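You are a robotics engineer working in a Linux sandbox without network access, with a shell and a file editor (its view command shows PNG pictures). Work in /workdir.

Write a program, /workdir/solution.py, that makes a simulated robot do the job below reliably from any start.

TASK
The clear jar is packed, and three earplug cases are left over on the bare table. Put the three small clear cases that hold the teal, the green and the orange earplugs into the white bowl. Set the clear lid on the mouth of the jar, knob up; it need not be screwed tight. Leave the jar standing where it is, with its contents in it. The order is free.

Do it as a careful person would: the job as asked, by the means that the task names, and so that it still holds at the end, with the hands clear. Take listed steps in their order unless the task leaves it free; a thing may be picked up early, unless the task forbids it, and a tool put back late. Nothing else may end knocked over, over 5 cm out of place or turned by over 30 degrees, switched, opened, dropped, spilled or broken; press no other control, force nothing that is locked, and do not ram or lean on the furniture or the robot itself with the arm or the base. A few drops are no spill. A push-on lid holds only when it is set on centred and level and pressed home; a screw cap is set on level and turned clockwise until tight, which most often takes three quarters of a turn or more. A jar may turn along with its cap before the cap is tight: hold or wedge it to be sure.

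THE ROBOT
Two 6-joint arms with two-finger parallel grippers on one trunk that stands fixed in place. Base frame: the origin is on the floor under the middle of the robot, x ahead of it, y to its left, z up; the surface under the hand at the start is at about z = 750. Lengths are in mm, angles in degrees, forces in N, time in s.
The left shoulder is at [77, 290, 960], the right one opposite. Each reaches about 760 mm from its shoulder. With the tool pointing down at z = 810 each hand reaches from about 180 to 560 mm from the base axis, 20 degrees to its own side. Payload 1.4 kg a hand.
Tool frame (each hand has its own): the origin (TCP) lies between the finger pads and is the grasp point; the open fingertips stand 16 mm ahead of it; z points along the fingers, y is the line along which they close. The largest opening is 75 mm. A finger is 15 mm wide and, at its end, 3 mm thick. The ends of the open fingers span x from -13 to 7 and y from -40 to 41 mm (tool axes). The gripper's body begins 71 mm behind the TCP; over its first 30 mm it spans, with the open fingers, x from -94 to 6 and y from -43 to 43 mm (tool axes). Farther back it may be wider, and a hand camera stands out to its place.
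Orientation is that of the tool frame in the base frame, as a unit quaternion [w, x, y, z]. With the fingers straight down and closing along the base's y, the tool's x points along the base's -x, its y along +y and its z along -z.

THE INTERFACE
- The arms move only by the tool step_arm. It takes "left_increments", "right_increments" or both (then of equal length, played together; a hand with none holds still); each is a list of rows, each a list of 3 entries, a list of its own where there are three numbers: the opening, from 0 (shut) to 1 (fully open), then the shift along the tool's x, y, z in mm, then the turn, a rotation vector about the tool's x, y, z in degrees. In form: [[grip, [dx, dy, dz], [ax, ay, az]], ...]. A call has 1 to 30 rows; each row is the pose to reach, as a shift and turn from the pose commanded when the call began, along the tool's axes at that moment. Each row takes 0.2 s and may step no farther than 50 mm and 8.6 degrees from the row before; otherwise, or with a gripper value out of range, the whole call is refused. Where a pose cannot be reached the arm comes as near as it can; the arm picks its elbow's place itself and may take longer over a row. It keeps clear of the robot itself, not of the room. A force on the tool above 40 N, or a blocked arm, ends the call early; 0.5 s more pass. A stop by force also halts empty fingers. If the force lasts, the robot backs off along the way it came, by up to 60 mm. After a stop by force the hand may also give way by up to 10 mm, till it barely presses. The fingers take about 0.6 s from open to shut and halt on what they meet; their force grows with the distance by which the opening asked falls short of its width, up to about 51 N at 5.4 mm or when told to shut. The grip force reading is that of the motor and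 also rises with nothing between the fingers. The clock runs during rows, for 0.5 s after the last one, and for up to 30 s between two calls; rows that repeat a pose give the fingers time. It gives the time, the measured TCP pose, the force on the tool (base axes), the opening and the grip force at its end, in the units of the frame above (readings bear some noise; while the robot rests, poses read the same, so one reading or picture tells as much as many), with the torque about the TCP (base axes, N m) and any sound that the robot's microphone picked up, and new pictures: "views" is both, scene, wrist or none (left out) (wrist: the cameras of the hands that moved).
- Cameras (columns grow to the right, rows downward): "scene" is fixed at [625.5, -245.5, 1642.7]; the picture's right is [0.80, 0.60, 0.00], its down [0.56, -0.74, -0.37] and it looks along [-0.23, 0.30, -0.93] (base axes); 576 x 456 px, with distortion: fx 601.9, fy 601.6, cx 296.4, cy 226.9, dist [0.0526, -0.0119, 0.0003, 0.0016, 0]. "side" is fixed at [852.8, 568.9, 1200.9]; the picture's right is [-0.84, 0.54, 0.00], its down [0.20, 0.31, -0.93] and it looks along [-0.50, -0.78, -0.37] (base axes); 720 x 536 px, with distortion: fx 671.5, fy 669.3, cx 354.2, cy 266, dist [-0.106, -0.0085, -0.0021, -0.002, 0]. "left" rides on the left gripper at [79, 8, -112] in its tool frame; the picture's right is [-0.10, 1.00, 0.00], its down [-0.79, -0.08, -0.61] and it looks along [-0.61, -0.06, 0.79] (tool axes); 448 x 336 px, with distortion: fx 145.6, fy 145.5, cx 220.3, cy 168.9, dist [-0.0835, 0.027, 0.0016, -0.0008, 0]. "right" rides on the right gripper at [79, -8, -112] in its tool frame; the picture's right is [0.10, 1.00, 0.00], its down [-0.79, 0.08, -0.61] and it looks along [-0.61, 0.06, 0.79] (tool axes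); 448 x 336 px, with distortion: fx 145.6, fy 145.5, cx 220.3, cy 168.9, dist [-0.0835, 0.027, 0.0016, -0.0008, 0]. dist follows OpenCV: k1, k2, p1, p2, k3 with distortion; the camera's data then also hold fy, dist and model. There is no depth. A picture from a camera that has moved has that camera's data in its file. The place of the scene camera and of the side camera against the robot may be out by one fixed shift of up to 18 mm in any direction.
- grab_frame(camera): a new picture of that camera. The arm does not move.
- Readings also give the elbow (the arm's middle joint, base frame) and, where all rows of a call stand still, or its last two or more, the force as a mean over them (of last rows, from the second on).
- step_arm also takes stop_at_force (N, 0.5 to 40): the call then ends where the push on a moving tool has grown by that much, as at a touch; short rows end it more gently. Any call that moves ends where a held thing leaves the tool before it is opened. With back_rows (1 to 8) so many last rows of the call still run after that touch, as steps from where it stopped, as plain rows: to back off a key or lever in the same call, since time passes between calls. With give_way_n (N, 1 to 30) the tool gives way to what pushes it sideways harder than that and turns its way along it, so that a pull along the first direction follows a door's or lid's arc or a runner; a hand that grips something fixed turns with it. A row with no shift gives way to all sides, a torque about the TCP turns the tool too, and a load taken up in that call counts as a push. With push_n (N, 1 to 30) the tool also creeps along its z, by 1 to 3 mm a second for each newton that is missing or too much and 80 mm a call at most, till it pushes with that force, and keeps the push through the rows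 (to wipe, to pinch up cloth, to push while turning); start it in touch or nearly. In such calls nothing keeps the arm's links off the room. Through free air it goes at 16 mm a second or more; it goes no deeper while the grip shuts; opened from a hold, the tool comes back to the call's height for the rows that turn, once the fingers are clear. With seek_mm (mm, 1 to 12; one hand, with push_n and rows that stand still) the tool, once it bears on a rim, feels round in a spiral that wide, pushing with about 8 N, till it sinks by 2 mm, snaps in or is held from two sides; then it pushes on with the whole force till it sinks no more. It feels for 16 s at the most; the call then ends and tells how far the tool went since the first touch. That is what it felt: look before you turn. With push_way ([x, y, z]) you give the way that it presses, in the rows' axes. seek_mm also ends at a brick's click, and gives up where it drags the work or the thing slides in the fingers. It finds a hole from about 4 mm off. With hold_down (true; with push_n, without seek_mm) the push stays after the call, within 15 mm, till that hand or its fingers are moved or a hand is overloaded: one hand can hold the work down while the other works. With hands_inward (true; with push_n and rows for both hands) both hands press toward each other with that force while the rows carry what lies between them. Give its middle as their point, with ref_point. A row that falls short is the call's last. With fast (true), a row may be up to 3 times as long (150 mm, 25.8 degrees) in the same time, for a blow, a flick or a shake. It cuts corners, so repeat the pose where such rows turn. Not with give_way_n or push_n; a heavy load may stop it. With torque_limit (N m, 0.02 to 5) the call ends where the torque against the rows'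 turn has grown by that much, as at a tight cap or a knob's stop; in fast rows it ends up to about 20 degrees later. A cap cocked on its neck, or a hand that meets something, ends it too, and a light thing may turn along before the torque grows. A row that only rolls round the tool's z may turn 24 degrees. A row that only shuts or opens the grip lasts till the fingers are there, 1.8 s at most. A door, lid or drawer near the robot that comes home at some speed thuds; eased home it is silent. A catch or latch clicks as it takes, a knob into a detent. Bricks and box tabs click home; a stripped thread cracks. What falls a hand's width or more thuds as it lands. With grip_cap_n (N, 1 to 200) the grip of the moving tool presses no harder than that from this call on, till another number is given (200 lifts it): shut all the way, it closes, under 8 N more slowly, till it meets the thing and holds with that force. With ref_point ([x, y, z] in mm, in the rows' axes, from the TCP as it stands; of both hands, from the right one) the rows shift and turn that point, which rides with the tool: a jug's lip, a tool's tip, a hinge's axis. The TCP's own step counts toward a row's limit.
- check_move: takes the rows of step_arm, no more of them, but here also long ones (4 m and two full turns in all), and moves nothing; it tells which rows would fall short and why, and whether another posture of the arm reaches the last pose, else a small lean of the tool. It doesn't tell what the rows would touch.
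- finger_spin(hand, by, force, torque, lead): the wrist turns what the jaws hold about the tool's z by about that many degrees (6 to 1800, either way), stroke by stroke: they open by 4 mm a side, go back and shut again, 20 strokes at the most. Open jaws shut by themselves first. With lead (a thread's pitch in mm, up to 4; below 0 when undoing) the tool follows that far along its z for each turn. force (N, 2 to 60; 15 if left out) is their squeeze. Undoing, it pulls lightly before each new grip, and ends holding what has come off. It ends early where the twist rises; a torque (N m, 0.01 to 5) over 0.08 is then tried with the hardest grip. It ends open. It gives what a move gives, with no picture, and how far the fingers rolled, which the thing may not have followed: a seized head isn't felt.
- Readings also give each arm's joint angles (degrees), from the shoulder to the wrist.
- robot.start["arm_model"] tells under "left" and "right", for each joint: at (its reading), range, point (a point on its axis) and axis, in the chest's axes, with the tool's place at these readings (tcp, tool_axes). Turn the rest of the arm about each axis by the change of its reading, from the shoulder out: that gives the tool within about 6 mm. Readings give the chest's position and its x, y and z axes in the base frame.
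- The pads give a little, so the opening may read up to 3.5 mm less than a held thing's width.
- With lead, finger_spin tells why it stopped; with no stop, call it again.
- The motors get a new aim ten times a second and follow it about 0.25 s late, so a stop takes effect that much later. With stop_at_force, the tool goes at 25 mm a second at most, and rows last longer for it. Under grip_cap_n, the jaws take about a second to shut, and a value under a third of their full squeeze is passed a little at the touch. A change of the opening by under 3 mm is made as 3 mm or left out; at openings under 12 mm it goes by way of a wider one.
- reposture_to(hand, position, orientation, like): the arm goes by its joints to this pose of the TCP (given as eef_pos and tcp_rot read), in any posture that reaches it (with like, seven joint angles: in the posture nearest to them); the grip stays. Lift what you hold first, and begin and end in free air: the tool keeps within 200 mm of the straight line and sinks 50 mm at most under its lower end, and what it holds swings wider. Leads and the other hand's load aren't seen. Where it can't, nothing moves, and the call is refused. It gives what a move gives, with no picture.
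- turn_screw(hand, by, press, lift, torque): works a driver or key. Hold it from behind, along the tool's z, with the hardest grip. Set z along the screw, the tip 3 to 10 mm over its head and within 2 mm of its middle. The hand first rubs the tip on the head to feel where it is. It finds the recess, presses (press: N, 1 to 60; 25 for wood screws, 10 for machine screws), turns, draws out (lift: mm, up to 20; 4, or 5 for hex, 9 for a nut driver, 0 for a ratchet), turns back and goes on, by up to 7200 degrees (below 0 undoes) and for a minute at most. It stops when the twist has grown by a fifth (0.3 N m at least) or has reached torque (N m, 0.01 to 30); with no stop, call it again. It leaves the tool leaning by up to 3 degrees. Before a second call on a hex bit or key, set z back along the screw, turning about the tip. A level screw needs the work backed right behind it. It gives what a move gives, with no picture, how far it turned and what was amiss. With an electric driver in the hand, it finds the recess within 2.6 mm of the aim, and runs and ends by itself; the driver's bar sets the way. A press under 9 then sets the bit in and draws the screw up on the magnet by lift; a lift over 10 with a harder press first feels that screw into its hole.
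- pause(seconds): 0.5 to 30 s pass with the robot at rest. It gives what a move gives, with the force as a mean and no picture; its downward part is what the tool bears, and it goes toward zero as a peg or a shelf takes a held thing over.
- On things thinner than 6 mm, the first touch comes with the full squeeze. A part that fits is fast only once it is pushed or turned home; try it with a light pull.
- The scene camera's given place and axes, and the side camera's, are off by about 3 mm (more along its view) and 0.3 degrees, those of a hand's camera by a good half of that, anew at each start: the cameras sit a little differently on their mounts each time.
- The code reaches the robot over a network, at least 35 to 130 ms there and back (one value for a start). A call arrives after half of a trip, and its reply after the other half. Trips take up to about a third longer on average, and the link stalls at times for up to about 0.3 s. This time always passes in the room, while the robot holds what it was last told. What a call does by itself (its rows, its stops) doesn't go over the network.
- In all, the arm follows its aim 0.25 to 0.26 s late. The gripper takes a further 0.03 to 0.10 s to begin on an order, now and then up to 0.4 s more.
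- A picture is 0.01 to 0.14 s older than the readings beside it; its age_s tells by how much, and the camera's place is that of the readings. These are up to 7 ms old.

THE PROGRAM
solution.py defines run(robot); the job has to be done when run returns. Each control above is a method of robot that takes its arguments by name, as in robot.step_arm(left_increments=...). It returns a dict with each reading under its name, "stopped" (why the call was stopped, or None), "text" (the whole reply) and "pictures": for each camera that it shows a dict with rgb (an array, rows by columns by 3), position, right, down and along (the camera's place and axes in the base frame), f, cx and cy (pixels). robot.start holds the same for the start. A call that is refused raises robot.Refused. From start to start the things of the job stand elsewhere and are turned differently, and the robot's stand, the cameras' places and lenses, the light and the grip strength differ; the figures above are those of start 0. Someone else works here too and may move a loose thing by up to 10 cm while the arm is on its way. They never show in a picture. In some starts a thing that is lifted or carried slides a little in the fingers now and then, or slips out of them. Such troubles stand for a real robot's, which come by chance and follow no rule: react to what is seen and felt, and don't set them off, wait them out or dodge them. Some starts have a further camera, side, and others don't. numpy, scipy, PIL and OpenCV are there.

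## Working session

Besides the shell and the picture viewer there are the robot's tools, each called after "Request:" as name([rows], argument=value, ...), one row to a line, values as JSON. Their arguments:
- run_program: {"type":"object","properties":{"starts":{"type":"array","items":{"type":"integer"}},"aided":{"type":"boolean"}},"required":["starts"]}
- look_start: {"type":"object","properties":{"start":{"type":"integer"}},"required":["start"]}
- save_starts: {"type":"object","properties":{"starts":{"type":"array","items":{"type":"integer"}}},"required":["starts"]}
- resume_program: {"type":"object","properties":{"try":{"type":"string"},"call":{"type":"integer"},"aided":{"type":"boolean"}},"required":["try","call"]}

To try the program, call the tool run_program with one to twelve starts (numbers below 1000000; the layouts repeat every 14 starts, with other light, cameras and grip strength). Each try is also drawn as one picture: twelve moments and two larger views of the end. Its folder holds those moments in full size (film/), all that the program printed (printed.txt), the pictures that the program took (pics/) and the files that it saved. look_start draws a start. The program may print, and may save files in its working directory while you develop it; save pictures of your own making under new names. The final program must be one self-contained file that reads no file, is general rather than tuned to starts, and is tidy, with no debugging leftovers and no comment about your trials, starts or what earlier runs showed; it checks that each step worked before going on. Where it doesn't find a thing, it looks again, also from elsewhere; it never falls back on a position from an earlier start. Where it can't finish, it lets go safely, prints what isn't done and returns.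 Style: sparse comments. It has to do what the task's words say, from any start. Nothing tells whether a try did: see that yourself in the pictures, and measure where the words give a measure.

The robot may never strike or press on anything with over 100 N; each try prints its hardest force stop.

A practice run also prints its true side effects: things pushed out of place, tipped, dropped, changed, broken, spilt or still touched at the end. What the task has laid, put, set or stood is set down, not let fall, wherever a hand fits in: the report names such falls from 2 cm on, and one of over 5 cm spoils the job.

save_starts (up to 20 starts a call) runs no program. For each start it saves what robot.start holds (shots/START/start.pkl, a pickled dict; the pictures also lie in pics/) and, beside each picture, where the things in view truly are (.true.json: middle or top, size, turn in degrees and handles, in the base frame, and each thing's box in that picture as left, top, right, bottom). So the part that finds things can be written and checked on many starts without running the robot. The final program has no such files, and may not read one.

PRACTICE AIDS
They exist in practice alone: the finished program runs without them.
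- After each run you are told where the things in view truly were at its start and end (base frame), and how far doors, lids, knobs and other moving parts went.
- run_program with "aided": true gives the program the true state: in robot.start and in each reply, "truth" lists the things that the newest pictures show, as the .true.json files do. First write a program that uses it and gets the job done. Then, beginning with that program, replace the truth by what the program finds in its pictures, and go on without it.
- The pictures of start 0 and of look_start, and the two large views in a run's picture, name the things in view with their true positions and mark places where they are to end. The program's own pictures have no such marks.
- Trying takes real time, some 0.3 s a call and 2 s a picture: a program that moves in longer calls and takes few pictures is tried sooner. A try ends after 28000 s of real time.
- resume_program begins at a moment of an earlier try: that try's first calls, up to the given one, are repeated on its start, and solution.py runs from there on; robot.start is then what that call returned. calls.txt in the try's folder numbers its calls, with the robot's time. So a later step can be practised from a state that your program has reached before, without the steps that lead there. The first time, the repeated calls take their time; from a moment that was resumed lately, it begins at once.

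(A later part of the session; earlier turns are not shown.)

View /workdir/runs/011_start206/o_005_survey.png

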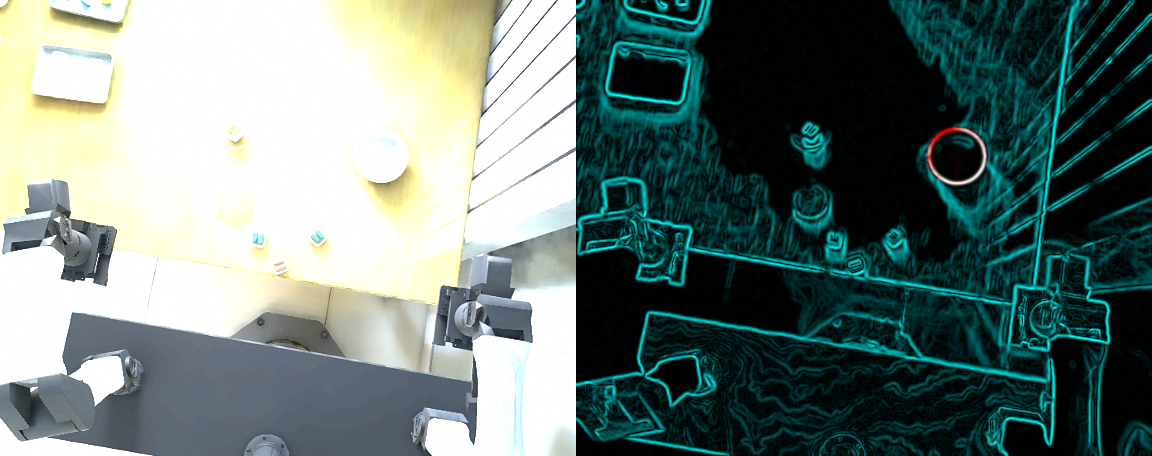

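```bash
cd /workdir; ls; wc -l src/*; cat src/a_head.py src/b_vision.py
```

```text
X.pkl
build.py
cal.py
cal.txt
cal2.py
cam.py
col.py
crops.py
dev.py
e1.py
e2.py
e3.py
ed.py
f1.py
kin.py
kin_c.py
mont.py
old
pics
runs
shape.json
shots
show.py
sm.sh
solution.py
src
start0
summ.py
t1.py
t2.py
t3.py
t4.py
t5.py
t6.py
t7.py
tru.py
v
vis.py
x1.py
x2.py
   66 src/a_head.py
  335 src/b_vision.py
  181 src/c_arm.py
  593 src/d_job.py
   41 src/z_dev.py
 1216 total
"""Puts the three loose earplug cases into the bowl and sets the lid on the jar."""
import itertools
from collections import Counter
from contextlib import suppress

import cv2
import numpy as np
from scipy.spatial.transform import Rotation

TABLE = 750.0
UP = np.array([0.0, 0.0, 1.0])


class Trouble(Exception):
    """A step did not work out and has to be begun again."""


def rot(degrees):
    return Rotation.from_rotvec(np.radians(degrees)).as_matrix()


def turn(matrix):
    return np.degrees(Rotation.from_matrix(matrix).as_rotvec())


def norm(vector):
    return float(np.linalg.norm(vector))


def apart(a, b):
    return norm(a[:2] - b[:2])


def heading(vector):
    return np.degrees(np.arctan2(vector[1], vector[0]))


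def way(azimuth):
    return rot(azimuth * UP)[:, 0]


def pose(place, axes=np.eye(3)):
    return np.vstack([np.c_[axes, place], [0, 0, 0, 1]])


def carry(frame, points):
    return np.asarray(points) @ frame[:3, :3].T + frame[:3, 3]


def nudged(frame, change):
    """The pose shifted and turned about its own origin, in base axes."""
    return pose(frame[:3, 3] + change[:3], rot(change[3:]) @ frame[:3, :3])


def gap(goal, frame):
    return np.r_[goal[:3, 3] - frame[:3, 3], turn(goal[:3, :3] @ frame[:3, :3].T)]


def raised(frame, height):
    return pose(height * UP) @ frame


def cylinder(radius, *heights):
    return np.array([radius * way(a) + z * UP for a in range(0, 360, 20) for z in heights])


# Shapes

def surface(profile, wall, limb=0.0, power=2.0, step=1.1):
    """Rows of point, normal and two tint weights, for a profile of (radius, height) swept round z."""
    rows = []
    for (r0, z0), (r1, z1) in zip(profile, profile[1:]):
        length = np.hypot(r1 - r0, z1 - z0)
        rings = int(np.ceil(length / step))
        for t in (np.arange(rings) + 0.5) / rings:
            r = r0 + t * (r1 - r0)
            count = int(7 * r / step) + 4
            angle = (np.arange(count) + 0.618 * len(rows)) * 2 * np.pi / count
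            ring = np.c_[np.cos(angle), np.sin(angle)]
            ring /= (np.abs(ring) ** power).sum(1, keepdims=True) ** (1 / power)
            out = np.sign(ring) * np.abs(ring) ** (power - 1)
            normal = np.c_[out * (z1 - z0), np.full(count, r0 - r1)] / length
            size = np.linalg.norm(normal, axis=1, keepdims=True)
            area = size * (ring ** 2).sum(1, keepdims=True) * 2 * np.pi * r / count * length / rings
            height = np.full(count, z0 + t * (z1 - z0))
            rows.append(np.c_[r * ring, height, normal / size, area * wall, area * limb])
    return np.vstack(rows).astype(np.float32)


def hoop(r, z, size, wall):
    return surface([(r + size * np.cos(a), z + size * np.sin(a)) for a in np.arange(7) * np.pi / 3], wall, step=1.4)


def jar_shape():
    body = [(39.6, 1.5), (44.4, 12), (47.6, 42), (49, 66), (46.7, 77), (33.1, 83.4)]
    return [np.vstack([
        surface(body, 0.0096, 0.0096, step=1.6),
        surface([(32.9, 1), (39.6, 1.5)], 0.032),
        surface([(35, 83.4), (35, 100)], 0.005, 0.0096),
        hoop(36.9, 84.7, 2, 0.022),
        surface([(35.8, 89), (35.8, 98.1)], 0.027)])]


def lid_shape():
    knob = [(9.3 * np.sin(a), 33.9 - 9.3 * np.cos(a)) for a in np.linspace(0, np.pi, 9)]
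    return [np.vstack([
        hoop(38.3, 1.5, 2.85, 0.015),
        surface([(40.1, 2), (38, 14.6)], 0.026, 0.01),
        surface([(38, 14.6), (35.7, 15.2), (4, 18.5)], 0.021, 0.143),
        hoop(35.7, 6.7, 1, 0.009),
        surface([(4.5, 18.5), (4.5, 28)], 0.031),
        surface(knob, 0.004, 0.033)])]


def case_shape(warmth, on_edge):
    """The shell and the two plugs; the hinge runs along x."""
    shell = surface([(0, 0), (15.3, 0), (18.5, 3), (18.5, 13.9), (14.7, 17.9), (0, 17.9)], 0.06, 0.016, 4.44, 0.8)
    plug = surface([(0, -10.6), (4.3, -10.6), (5.3, -6.6), (5.3, 6.6), (4.3, 10.6), (0, 10.6)], 0.08 * warmth, step=0.8)
    plug = plug[:, [0, 2, 1, 3, 5, 4, 6, 7]]
    layers = [shell, np.vstack([plug + np.float32([x, 0, 8.3, 0, 0, 0, 0, 0]) for x in (-6.7, 6.7)])]
    if on_edge:
        layers = [cloud[:, [0, 2, 1, 3, 5, 4, 6, 7]] + np.float32([0, -9, 18, 0, 0, 0, 0, 0]) for cloud in layers]
    return layers


def bowl_shape():
    return [surface([(0, 45), (60.6, 45)], 0.17, step=1.3)]


class Thing:
    """Something to be seen (layers) and avoided (skyline, its top as radius and height)."""

    def __init__(self, name, layers, skyline):
        self.name, self.layers = name, layers
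        self.skyline = np.vstack([np.linspace(a, b, 12) for a, b in zip(skyline, skyline[1:])])
        self.radius, self.height = self.skyline.max(0)
        self.hull = cylinder(self.radius, 0, 16)
        self.pose, self.yaws = None, [0]

    @property
    def place(self):
        return self.pose[:3, 3]

    def top(self, radius):
        return np.interp(radius, *self.skyline.T)

    def clearance(self, points):
        r, z = np.hypot(*(points[:, :2] - self.place[:2]).T), points[:, 2] - self.place[2]
        distance = np.hypot(r[:, None] - self.skyline[:, 0], z[:, None] - self.skyline[:, 1]).min(1)
        return float(np.where((z < self.top(r)) & (r < self.radius), -distance, distance).min())


def make_jar():
    return Thing("jar", jar_shape(), [(0, 100), (37, 100), (49, 78), (50, 0)])


def make_lid():
    return Thing("lid", lid_shape(), [(0, 44), (9, 42), (10, 19), (39, 15), (40, 0)])


def make_bowl():
    return Thing("bowl", bowl_shape(), [(0, 7), (25, 7), (38, 13), (47, 23), (57, 46), (60, 46), (61, 0)])


class Case(Thing):
    def __init__(self, warmth, on_edge=False):
        depth, height = (9, 35) if on_edge else (16, 18)
        super().__init__("orange case" if warmth > 0 else "teal or green case", case_shape(warmth, on_edge),
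                         [(0, height), (21, height), (22, 0)])
        self.warmth, self.on_edge = warmth, on_edge
        self.hull = np.array(list(itertools.product((-16, 0, 16), (-depth, 0, depth), (0, height))), float)
        self.yaws = range(0, 180 if on_edge else 90, 30)

    def tumble(self):
        self.__init__(self.warmth, not self.on_edge)


# Pictures

def blur(image, sigma):
    return cv2.GaussianBlur(image, (0, 0), sigma)


def edge_field(image, sigma):
    """Gradients, scaled by their local strength so that faint glass counts as much as bright things."""
    smooth = blur(image, sigma)
    across, down = cv2.Sobel(smooth, cv2.CV_32F, 1, 0) * (sigma / 8), cv2.Sobel(smooth, cv2.CV_32F, 0, 1) * (sigma / 8)
    strength = np.sqrt(blur(across ** 2 + down ** 2, 1.5 * sigma + 1) + 0.004 ** 2)
    return np.dstack([across / strength, down / strength])


class View:
    """A picture and its camera. Glass shows in the share of blue, earplugs in red against green."""

    def __init__(self, picture):
        self.rgb = picture["rgb"]  #D
        axes = np.array([picture["right"], picture["down"], picture["along"]]).T
        self.pose = pose(picture["position"], Rotation.from_matrix(axes).as_matrix())
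        self.focal = np.array([picture["f"], picture.get("fy", picture["f"])])
        self.centre = np.array([picture["cx"], picture["cy"]])
        self.dist = np.array(picture.get("dist", [0.0] * 5), float)
        colour = picture["rgb"].astype(np.float32) + 3
        total = colour.sum(2)
        self.tints = [colour[..., 2] / total, (colour[..., 0] - colour[..., 1]) / total]
        self.clear = np.ones(total.shape, np.float32)
        self.fields = {}
        self.overlapping = []

    def local(self, points):
        return (np.asarray(points) - self.pose[:3, 3]) @ self.pose[:3, :3]

    def pixels(self, local):
        depth = np.maximum(local[..., 2], 1.0)
        x, y = local[..., 0] / depth, local[..., 1] / depth
        r = x * x + y * y
        k1, k2, p1, p2, k3 = self.dist.tolist()
        s = np.minimum(r, 4.0)
        gain = 1 + s * (k1 + s * (k2 + s * k3)) + 2 * (p1 * y + p2 * x)
        (fx, fy), (cx, cy) = self.focal.tolist(), self.centre.tolist()
        return (x * gain + p2 * r) * fx + cx, (y * gain + p1 * r) * fy + cy

    def project(self, points):
        return np.stack(self.pixels(self.local(points)), -1)

    def ray(self, pixel):
        flat = (np.asarray(pixel, float) - self.centre) / self.focal
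        flat = np.append(cv2.undistortPoints(flat.reshape(1, 1, 2), np.eye(3), self.dist), 1.0)
        return self.pose[:3, :3] @ flat / norm(flat)

    def on_level(self, pixel, z):
        ray = self.ray(pixel)
        return self.pose[:3, 3] + ray * (z - self.pose[2, 3]) / ray[2]

    def outline(self, points, grow=0):
        mask = np.zeros(self.clear.shape, np.uint8)
        points = points[self.local(points)[:, 2] > 5]
        if len(points) > 2:
            cv2.fillConvexPoly(mask, cv2.convexHull(self.project(points).clip(-2000, 2000).round().astype(np.int32)), 1)
        return cv2.dilate(mask, cv2.getStructuringElement(cv2.MORPH_ELLIPSE, (2 * grow + 1,) * 2))

    def hide(self, points, grow=3):
        self.clear *= 1 - self.outline(points, grow)

    def box(self, thing, frame, pad):
        """The pixels round a thing, or None if it is out of view."""
        points = carry(frame, thing.layers[0][::23, :3])
        spots = self.project(points)
        size, middle = np.array(self.clear.shape[::-1]), spots.mean(0)
        if self.local(points)[:, 2].min() < 40 or (middle < 5).any() or (middle > size - 5).any():
            return None
        return (*np.maximum(spots.min(0) - pad, 0).astype(int), *np.minimum(spots.max(0) + pad, size).astype(int))

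    def draw(self, cloud, frame, box):
        """The tint that a posed cloud adds to the pixels of the box."""
        left, top, right, bottom = map(int, box)
        w, h = right - left + 2, bottom - top + 2
        axes = (frame[:3, :3].T @ self.pose[:3, :3]).astype(np.float32)
        local = cloud[:, :3] @ axes + self.local(frame[:3, 3]).astype(np.float32)
        u, v = self.pixels(local)
        u, v = u - (left - 1), v - (top - 1)
        far = np.sqrt(np.einsum("ij,ij->i", local, local))
        facing = np.abs(np.einsum("ij,ij->i", cloud[:, 3:6] @ axes, local)) / far
        weight = facing * (cloud[:, 6] + cloud[:, 7] * (1 - facing) ** 2)
        weight *= far * float(self.focal.prod()) / np.maximum(local[:, 2], 20) ** 3
        keep = (u >= 0) & (v >= 0) & (u < w - 1) & (v < h - 1)
        u, v, weight = u[keep], v[keep], weight[keep]
        i, j = np.floor(u), np.floor(v)
        u, v, at = u - i, v - j, (j * w + i).astype(int)
        shares = (0, (1 - u) * (1 - v)), (1, u * (1 - v)), (w, (1 - u) * v), (w + 1, u * v)
        image = sum(np.bincount(at + shift, weight * share, w * h) for shift, share in shares)
        return blur(image.reshape(h, w)[1:-1, 1:-1].astype(np.float32), 0.7)

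    def expected(self, thing, frame, box, sigma, behind=0):
        return np.dstack([edge_field(self.draw(cloud, frame, box) + behind, sigma) for cloud in thing.layers])

    def seen(self, thing, box, sigma, margin=0):
        if sigma not in self.fields:
            self.fields[sigma] = np.dstack([edge_field(tint, sigma) for tint in self.tints])
        field = self.fields[sigma][..., :2 * len(thing.layers)] * self.clear[..., None]
        field = np.pad(field, ((margin, margin), (margin, margin), (0, 0)))
        return field[box[1]:box[3] + 2 * margin, box[0]:box[2] + 2 * margin]

    def scores(self, thing, frame, margin, sigma):
        """How well the thing matches at each shift of up to margin pixels."""
        box = self.box(thing, frame, 3 + 2 * sigma)
        if box is None:
            return np.zeros((2 * margin + 1,) * 2, np.float32)
        model = self.expected(thing, frame, box, sigma)
        return cv2.matchTemplate(self.seen(thing, box, sigma, margin), model, cv2.TM_CCORR) / (np.sum(model ** 2) + 1)

    def shows_plugs(self, point, warmth):
        """Whether the point is clearly warmer than the table, or cooler than any grey."""
        tint = blur(self.tints[1], 1.5)
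        table = tint[(self.outline(carry(pose([480, 0, TABLE]), cylinder(200, 0))) > 0) & (self.clear > 0)]
        excess = cv2.getRectSubPix(tint, (1, 1), self.project(point).tolist())[0, 0] - np.median(table if table.size else tint)
        return excess > 0.03 if warmth > 0 else excess < -0.12

    def gain(self, thing, frame, other):
        """How much better the picture is explained with the thing in front of the other than without it."""
        box = self.box(thing, frame, 6)
        if box is None:
            return 0.0
        behind, clear = self.draw(other.layers[0], other.pose, box), self.clear[box[1]:box[3], box[0]:box[2], None]
        seen = self.seen(thing, box, 1.3).ravel()
        both, alone = ((field * clear).ravel() for field in (self.expected(thing, frame, box, 1.3, behind), edge_field(behind, 1.3)))
        return float(seen @ (both / (norm(both) + 1) - alone / (norm(alone) + 1))) / (norm(seen) + 1)

    def evidence(self, thing, frame, sigma):
        """The match score, and normal equations for a shift and turn of the thing."""
        nothing = 0.0, np.zeros((6, 6)), np.zeros(6)
        box = self.box(thing, frame, 4 + 3 * sigma)
        if box is None:
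            return nothing
        clear = self.clear[box[1]:box[3], box[0]:box[2], None]
        rest = 0
        if thing in self.overlapping:
            rest = sum(self.draw(other.layers[0], other.pose, box) for other in self.overlapping if other is not thing)
        model = self.expected(thing, frame, box, sigma, rest)
        if np.sum(model ** 2 * clear) < 0.3 * np.sum(model ** 2):
            return nothing
        model, seen = (model * clear).ravel(), self.seen(thing, box, sigma).ravel()
        score = float(seen @ model / (model @ model + 1))
        if score < 0.2:
            return (score,) + nothing[1:]
        step = 0.3 * norm(self.local(frame[:3, 3])) / self.focal[0]
        slopes = np.zeros((6, model.size), np.float32)
        for k, size in enumerate([step] * 3 + [step * 57 / thing.radius] * (3 if len(thing.yaws) > 1 else 2)):
            plus, minus = (self.expected(thing, nudged(frame, np.eye(6)[k] * s), box, sigma, rest) for s in (size, -size))
            slopes[k] = ((plus - minus) * clear).ravel() / (2 * size)
        weight = score / (3 * sigma ** 2)
        return score, weight * score * slopes @ slopes.T, weight * slopes @ (seen - score * model)

    def search(self, thing, cells, reach, allowed=lambda place: True):
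        """The best match of an upright thing within reach of the cells, as score and pose."""
        best = 0.0, None
        for cell, yaw in itertools.product(cells, thing.yaws):
            middle = cell + thing.height / 2 * UP
            margin = int(min(70, reach * self.focal[0] / norm(self.local(middle)))) + 1
            scores = self.scores(thing, pose(cell, rot(yaw * UP)), margin, 1.3)
            peaks = np.argwhere((scores == cv2.dilate(scores, np.ones((5, 5)))) & (scores > max(best[0], 0.2)))
            for row, column in peaks:
                place = self.on_level(self.project(middle) + (column - margin, row - margin), middle[2])
                place[2] = cell[2]
                if scores[row, column] > best[0] and apart(place, cell) < reach and allowed(place):
                    best = float(scores[row, column]), pose(place, rot(yaw * UP))
        return best


def fit(view, thing, guess, spread, sigmas=(2, 2, 1.3, 1.3, 1.3), frame=None):
    """Refines a thing's pose; spread is how far it may be from the guess. Returns score and pose."""
    frame, hold = guess if frame is None else frame, np.diag(1 / np.square(spread))
    for sigma in sigmas:
        score, curve, slope = view.evidence(thing, frame, sigma)
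        frame = nudged(frame, np.linalg.solve(hold + curve, hold @ gap(guess, frame) + slope))
    return score, frame


def best_fit(view, thing, guesses, *how):
    return max((fit(view, thing, guess, *how) for guess in guesses), key=lambda found: found[0])


def aim_camera(view, things, margin):
    """Turns the view's camera to where the things match best, all together."""
    votes = sum(cv2.dilate(np.maximum(view.scores(thing, thing.pose, margin, 2.5), 0), np.ones((7, 7))) ** 2
                for thing in things)
    row, column = np.unravel_index(blur(votes, 2).argmax(), votes.shape)
    if votes.max() > 0.1:
        pixel = view.centre - (0, 50)
        swing = np.cross(view.ray(pixel + (column - margin, row - margin)), view.ray(pixel))
        view.pose = nudged(view.pose, np.r_[0, 0, 0, np.degrees(swing)])


def register(view, things, target, mount, guess, spread, sigmas):
    """Fits the tool that bears the camera to the things, which may each give a little.

    Returns the tool's pose, the target's pose and the things' scores.
    """
    tool = view.pose @ np.linalg.inv(mount)
    give = [[20 if thing is target else 1.5] * 2 + [0.3] + [45 / thing.radius] * 2 + [10] for thing in things]
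    hold = np.diag(1 / np.square(np.r_[spread, 0.01, np.ravel(give)]))
    state, scores = np.zeros(len(hold)), {}
    # The unknowns are the tool's pose, the map's scale and each thing's own pose.
    own = {thing: np.eye(6, len(hold), 7 + 6 * k) for k, thing in enumerate(things)}
    for thing in things:
        own[thing][:2, 6] = (thing.place - guess[:3, 3])[:2]
    for sigma in sigmas:
        state[:6] = gap(tool, guess)
        matrix, vector = hold.copy(), -hold @ state
        for thing in things:
            frame, link = nudged(thing.pose, own[thing] @ state), own[thing].copy()
            link[:, :6] = -np.eye(6)
            link[:3, 3:6] = np.radians(np.cross(frame[:3, 3] - tool[:3, 3], np.eye(3)).T)
            scores[thing], curve, slope = view.evidence(thing, frame, sigma)
            if scores[thing] > (0.2 if sigma > 2 else 0.45):
                matrix, vector = matrix + link.T @ curve @ link, vector + link.T @ slope
        step = np.linalg.solve(matrix, vector)
        state, tool = state + step, nudged(tool, step[:6])
        view.pose = tool @ mount
    return tool, target and nudged(target.pose, own[target] @ state * [1, 1, 0, 0, 0, 1]), scores
```

```bash
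cd /workdir; cat src/c_arm.py src/z_dev.py build.py ed.py sm.sh
```

```text
# Arms

def facing(azimuth, pitch=0.0, lean=0.0):
    """Tool axes with the fingers down, then swung forward by pitch and sideways by lean."""
    return rot(azimuth * UP) @ rot([lean, 0, 0]) @ rot([0, -pitch, 0]) @ np.diag([-1.0, 1.0, -1.0])


def finger_points(opening, side):
    points = []
    for back in np.linspace(0, 1, 12):
        across = np.linspace(-5 - 89 * back, 7, 2 + int(6 * back))
        points += itertools.product(across, side * (opening / 2 + np.array([0, 3 + 19 * back])), [16 - 87 * back])
    return np.array(points)


def hand_points(opening):
    body = itertools.product(np.linspace(-96, 8, 5), np.linspace(-52, 52, 5), (-71, -100))
    wrist = itertools.product(np.linspace(-120, 15, 5), np.linspace(-58, 58, 5), (-115, -150, -190))
    camera = itertools.product((30, 60, 95), (-22, 22), (-98, -128))
    return np.vstack([finger_points(opening, 1), finger_points(opening, -1), *body, *wrist, *camera])


class Arm:
    JOINTS = [0, 1, 3, 4, 5, 6]
    FRICTION = np.array([0.15, 0.65, 0.4, 0.3, 0.12, 0.1])

    def __init__(self, robot, side):
        self.robot, self.side, self.state = robot, side, robot.start
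        self.outward = 1 if side == "left" else -1
        model = robot.start["arm_model"][side]
        chest = pose(robot.start["chest position"], np.array(robot.start["chest axes"]).T)
        self.zero = np.array(model["at"])[self.JOINTS]
        self.limits = np.array(model["range"])[self.JOINTS].T
        self.pivots = carry(chest, model["point"])[self.JOINTS]
        self.axles = np.array(model["axis"])[self.JOINTS] @ chest[:3, :3].T
        self.axles /= np.linalg.norm(self.axles, axis=1, keepdims=True)
        self.home = chest @ pose(model["tcp"], np.array(model["tool_axes"]).T)
        self.aim = self.read
        self.error = np.zeros(6)
        self.lag = {1: self.FRICTION.copy(), -1: self.FRICTION.copy()}
        self.grip, self.seen, self.adrift = 75.0, False, False

    @property
    def read(self):
        return pose(self.state[self.side + "_eef_pos"],
                    Rotation.from_quat(np.roll(self.state[self.side + "_tcp_rot"], -1)).as_matrix())

    @property
    def tool(self):
        """Where the tool truly is: the reading, corrected by what the hand camera saw last."""
        return nudged(self.read, self.error)

    @property
    def opening(self):
        return self.state[self.side + "_opening"]

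    def bearing(self, place):
        return heading(place - self.pivots[0])

    def forward(self, angles):
        chain, axles, pivots = np.eye(4), [], []
        for axle, pivot, spin in zip(self.axles, self.pivots, rot(self.axles * (angles - self.zero)[:, None])):
            axles.append(chain[:3, :3] @ axle)
            pivots.append(carry(chain, pivot))
            chain = chain @ pose(pivot - spin @ pivot, spin)
        return chain @ self.home, np.array(axles), np.array(pivots)

    def solve(self, goal):
        """Joint angles for a pose as read, and by how much they miss it."""
        angles, weight = self.zero.copy(), np.array([1, 1, 1, 3.5, 3.5, 3.5])
        for _ in range(40):
            frame, axles, pivots = self.forward(angles)
            miss = gap(goal, frame) * weight
            if norm(miss) < 0.05:
                break
            slopes = np.c_[np.radians(np.cross(axles, frame[:3, 3] - pivots)), axles] * weight
            step = np.linalg.solve(slopes @ slopes.T + 0.01 * np.eye(6), slopes @ miss)
            angles = np.clip(angles + step * min(1, 20 / np.abs(step).max()), *self.limits)
        return angles, norm(miss)

    def reaches(self, goal, elbow=40, margin=5):
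        angles, miss = self.solve(nudged(goal, -self.error))
        return miss < 1 and angles[2] > elbow and min(*(angles - self.limits[0]), *(self.limits[1] - angles)) > margin

    def rows(self, frames):
        steps = [np.linalg.inv(self.aim) @ frame for frame in frames]
        return {self.side + "_increments": [[self.grip / 75, step[:3, 3].tolist(), turn(step[:3, :3]).tolist()]
                                            for step in steps]}

    def route(self, *goals):
        """Poses along the joints' straight way from the tool through the goals."""
        stops = [self.solve(frame)[0] for frame in (self.read, *(nudged(goal, -self.error) for goal in goals))]
        return [nudged(self.forward(angles)[0], self.error)
                for a, b in zip(stops, stops[1:]) for angles in np.linspace(a, b, 9)[1:]]

    def allowed(self, frames):
        rows = self.rows([nudged(frame, -self.error) for frame in frames])
        try:
            text = self.robot.check_move(**rows)["text"]
        except self.robot.Refused:
            return False
        if "every row is in reach" not in text: log("check_move:", text[:300])  #D
        return "every row is in reach" in text

    def play(self, frames, **options):
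        for first in range(0, len(frames), 30):
            part = frames[first:first + 30]
            try:
                self.state = self.robot.step_arm(**self.rows(part), views="none", **options)
            except self.robot.Refused as refusal:
                raise Trouble(f"a move of the {self.side} arm was refused: {refusal}")
            self.aim = part[-1]
            if self.state["stopped"] or "out of reach" in self.state["text"]:
                self.aim, self.adrift = self.read, True
                log(self.state["text"])  #D
                raise Trouble(f"the {self.side} arm stopped: {self.state['stopped'] or 'out of reach'}")

    def glide(self, angles, stride):
        start = self.solve(self.aim)[0]
        length = np.abs(np.diff([self.forward(a)[0][:3, 3] for a in np.linspace(start, angles, 5)], axis=0)).sum()
        swing = norm(gap(self.forward(angles)[0], self.aim)[3:])
        count = int(max(length / stride, swing / 4, np.abs(angles - start).max() / 5)) + 5
        left = 1 - np.arange(1, count + 1) / count
        frames = [self.forward(angles + (start - angles) * s ** 3 * (4 - 3 * s))[0] for s in left]
        self.play(frames + frames[-1:] * 2)

    def move(self, goal, stride=24, within=None, tries=4):
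        """Goes to a true pose, aiming each joint past it by the lag that its friction causes."""
        wanted, miss = self.solve(nudged(goal, -self.error))
        if miss > 3:
            raise Trouble(f"the {self.side} arm cannot reach there")
        for _ in range(tries if within else 1):
            before = self.solve(self.read)[0]
            change = wanted - before
            lag = self.solve(self.aim)[0] - before
            lead = np.where(change > 0, self.lag[1], -self.lag[-1])
            stuck = (np.abs(change) < 1.5) & (lag * change > 0) & (np.abs(lag) > np.abs(lead))
            lead = np.where(stuck | (np.abs(change) < 0.06), lag.clip(-1.6, 1.6), lead)
            self.glide(np.clip(wanted + lead, *self.limits), stride)
            after = self.solve(self.read)[0]
            for sign, known in self.lag.items():
                slid = sign * (after - before) > 0.15
                now = np.clip(sign * (wanted + lead - after), 0, 2.2 * self.FRICTION)
                known[slid] = (known + now)[slid] / 2
            log("  move", self.side, "goal", goal[:3, 3], "off", gap(self.tool, goal), "change", change.round(2).tolist(), "lag", (wanted + lead - after).round(2).tolist(), "F", self.state[self.side + "_mean force"] if self.side + "_mean force" in self.state else None)  #D
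            if not within or (np.abs(gap(self.tool, goal)[:3]) < within).all():
                break

    def relax(self):
        """Takes the aim back to where the arm is, so that it presses on nothing."""
        self.glide(self.solve(self.read)[0], 5)

    def recover_aim(self):
        """After a stop the commanded pose is unknown; an absolute move in free air sets it anew."""
        try:
            reply = self.robot.reposture_to(hand=self.side, position=self.state[self.side + "_eef_pos"],
                                            orientation=self.state[self.side + "_tcp_rot"],
                                            like=self.state[self.side + "_joint angles"])
        except self.robot.Refused:
            log("reposture refused")  #D
            return
        self.aim, self.adrift = self.read, False
        self.state = reply
        log("reposture", gap(self.read, self.aim))  #D

    def set_grip(self, width, force=200):
        self.grip = width
        self.play([self.aim] * 4, grip_cap_n=force)
        log("  grip", width, self.opening, self.state[self.side + "_grip_force"])  #D

    def view(self):
        """A picture from the hand's camera with the hand masked, and the camera's pose on the tool."""
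        view = View(self.robot.grab_frame(camera=self.side)["pictures"][self.side])
        mount = np.linalg.inv(self.read) @ view.pose
        view.pose = self.tool @ mount
        body = list(itertools.product((-96, 8), (-52, 52), (-68, -110)))
        for part in finger_points(self.opening, 1), finger_points(self.opening, -1), body:
            view.hide(carry(self.tool, part))
        return view, mount


import pickle,time,traceback
np.set_printoptions(precision=1,suppress=True,linewidth=250)
class DEV: out=None;truth={};robot=None;pics=[];n=0;calls=0;all=[]
def log(*a):
    if DEV.out: print('[%d]'%DEV.calls,*a,file=DEV.out,flush=True)
NAMES={'bowl':'bowl','jar':'knobbed jar','lid':'jar lid'}
def tpos(t): return np.array(t['centre'] if 'centre' in t else t.get('top',[0,0,0]),float)
def versus(thing,frame):
    T=[t for t in DEV.all if t['name']==NAMES.get(thing.name,'earplug case')]
    if not T or frame is None: return ''
    return 'vs true %s'%min((frame[:2,3]-tpos(t)[:2] for t in T),key=norm)
def lid_truth():
    a=[t for t in DEV.all if t['name']=='jar lid'];b=[t for t in DEV.all if t['name']=='knobbed jar']
    if a and b: return '%s tilt %s'%(tpos(a[0])-tpos(b[0])+[0,0,28],a[0].get('tilt'))
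def tell(tag):
    if not DEV.all: return log(tag)
    DEV.robot.grab_frame(camera='scene')
    log(tag,[(t['name'][:5],tpos(t).round().astype(int).tolist(),t.get('tilt'),t.get('now')) for t in DEV.all if t['name'] in('earplug case','jar lid','knobbed jar','bowl') or t['name']=='case lid' and abs(t.get('now',0))>2])
def snap(view,found,tag):
    H,W=view.clear.shape;im=np.zeros((H,W),np.float32)
    for t,f in found.items():
        if f is not None and view.box(t,f,0): im+=view.draw(t.layers[0],f,(0,0,W,H))
    a=np.linalg.norm(edge_field(im,1),axis=2);b=np.linalg.norm(edge_field(view.tints[0],1),axis=2)*(.4+.6*view.clear)
    o=np.clip(np.dstack([b,b,a])*150,0,255).astype(np.uint8)
    cv2.imwrite('o_%03d_%s.png'%(DEV.calls,tag),np.hstack([view.rgb[...,::-1],o]))
class Spy:
    def __init__(s,r): s.r=r;s.start=r.start;s.Refused=r.Refused
    def __getattr__(s,n):
        def f(**k):
            rep=getattr(s.r,n)(**k);DEV.calls+=1
            if rep.get('truth') and rep.get('pictures'): DEV.all=rep['truth']
            return rep
        return f
_run=run
def run(robot):
    cv2.setNumThreads(1)
    DEV.out=open('out.txt','w');DEV.robot=Spy(robot);t0=time.time()
    try: _run(DEV.robot)
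    except Exception:
        log(traceback.format_exc());print(traceback.format_exc()[-400:])
    log('real time',time.time()-t0)
import sys,re,glob
def source(final=False):
    t=''.join(open(f).read() for f in sorted(glob.glob('/workdir/src/[a-y]_*.py')))
    if final: t=''.join(l for l in t.splitlines(True) if not l.rstrip().endswith('#D'))
    return t
if __name__=='__main__':
    a=sys.argv[1:]
    t=source('final' in a)
    if 'final' not in a:
        t+='\n\n'+open('/workdir/src/z_dev.py').read()
        for f in a: t+='\n\n'+open(f).read()
    open('/workdir/solution.py','w').write(t); compile(t,'solution.py','exec')
class Ed:
    def __init__(s,p): s.p='/workdir/src/'+p; s.t=open(s.p).read()
    def sub(s,a,b,n=1):
        assert s.t.count(a)==n,(a,s.t.count(a)); s.t=s.t.replace(a,b)
    def between(s,a,b,new):
        i=s.t.index(a); j=s.t.index(b,i) if b else len(s.t); s.t=s.t[:i]+new+s.t[j:]
    def save(s): open(s.p,'w').write(s.t)
for d in "$@"; do echo "== $d $(tail -1 $d/out.txt) $(grep -c ' lid 0' $d/out.txt) looks; rim $(grep ' lid 0' $d/out.txt | tail -1 | sed -E 's/.*rim ([0-9.]+).*/\1/')"; grep -E "TROUBLE|follow [a-z ]* (0.[6-9]|1.)|attempt [1-9]|check_move|Traceback|Error|reposture|seated False|inspect|lift off" $d/out.txt | cut -c1-170 | head -${N:-12}; done
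```

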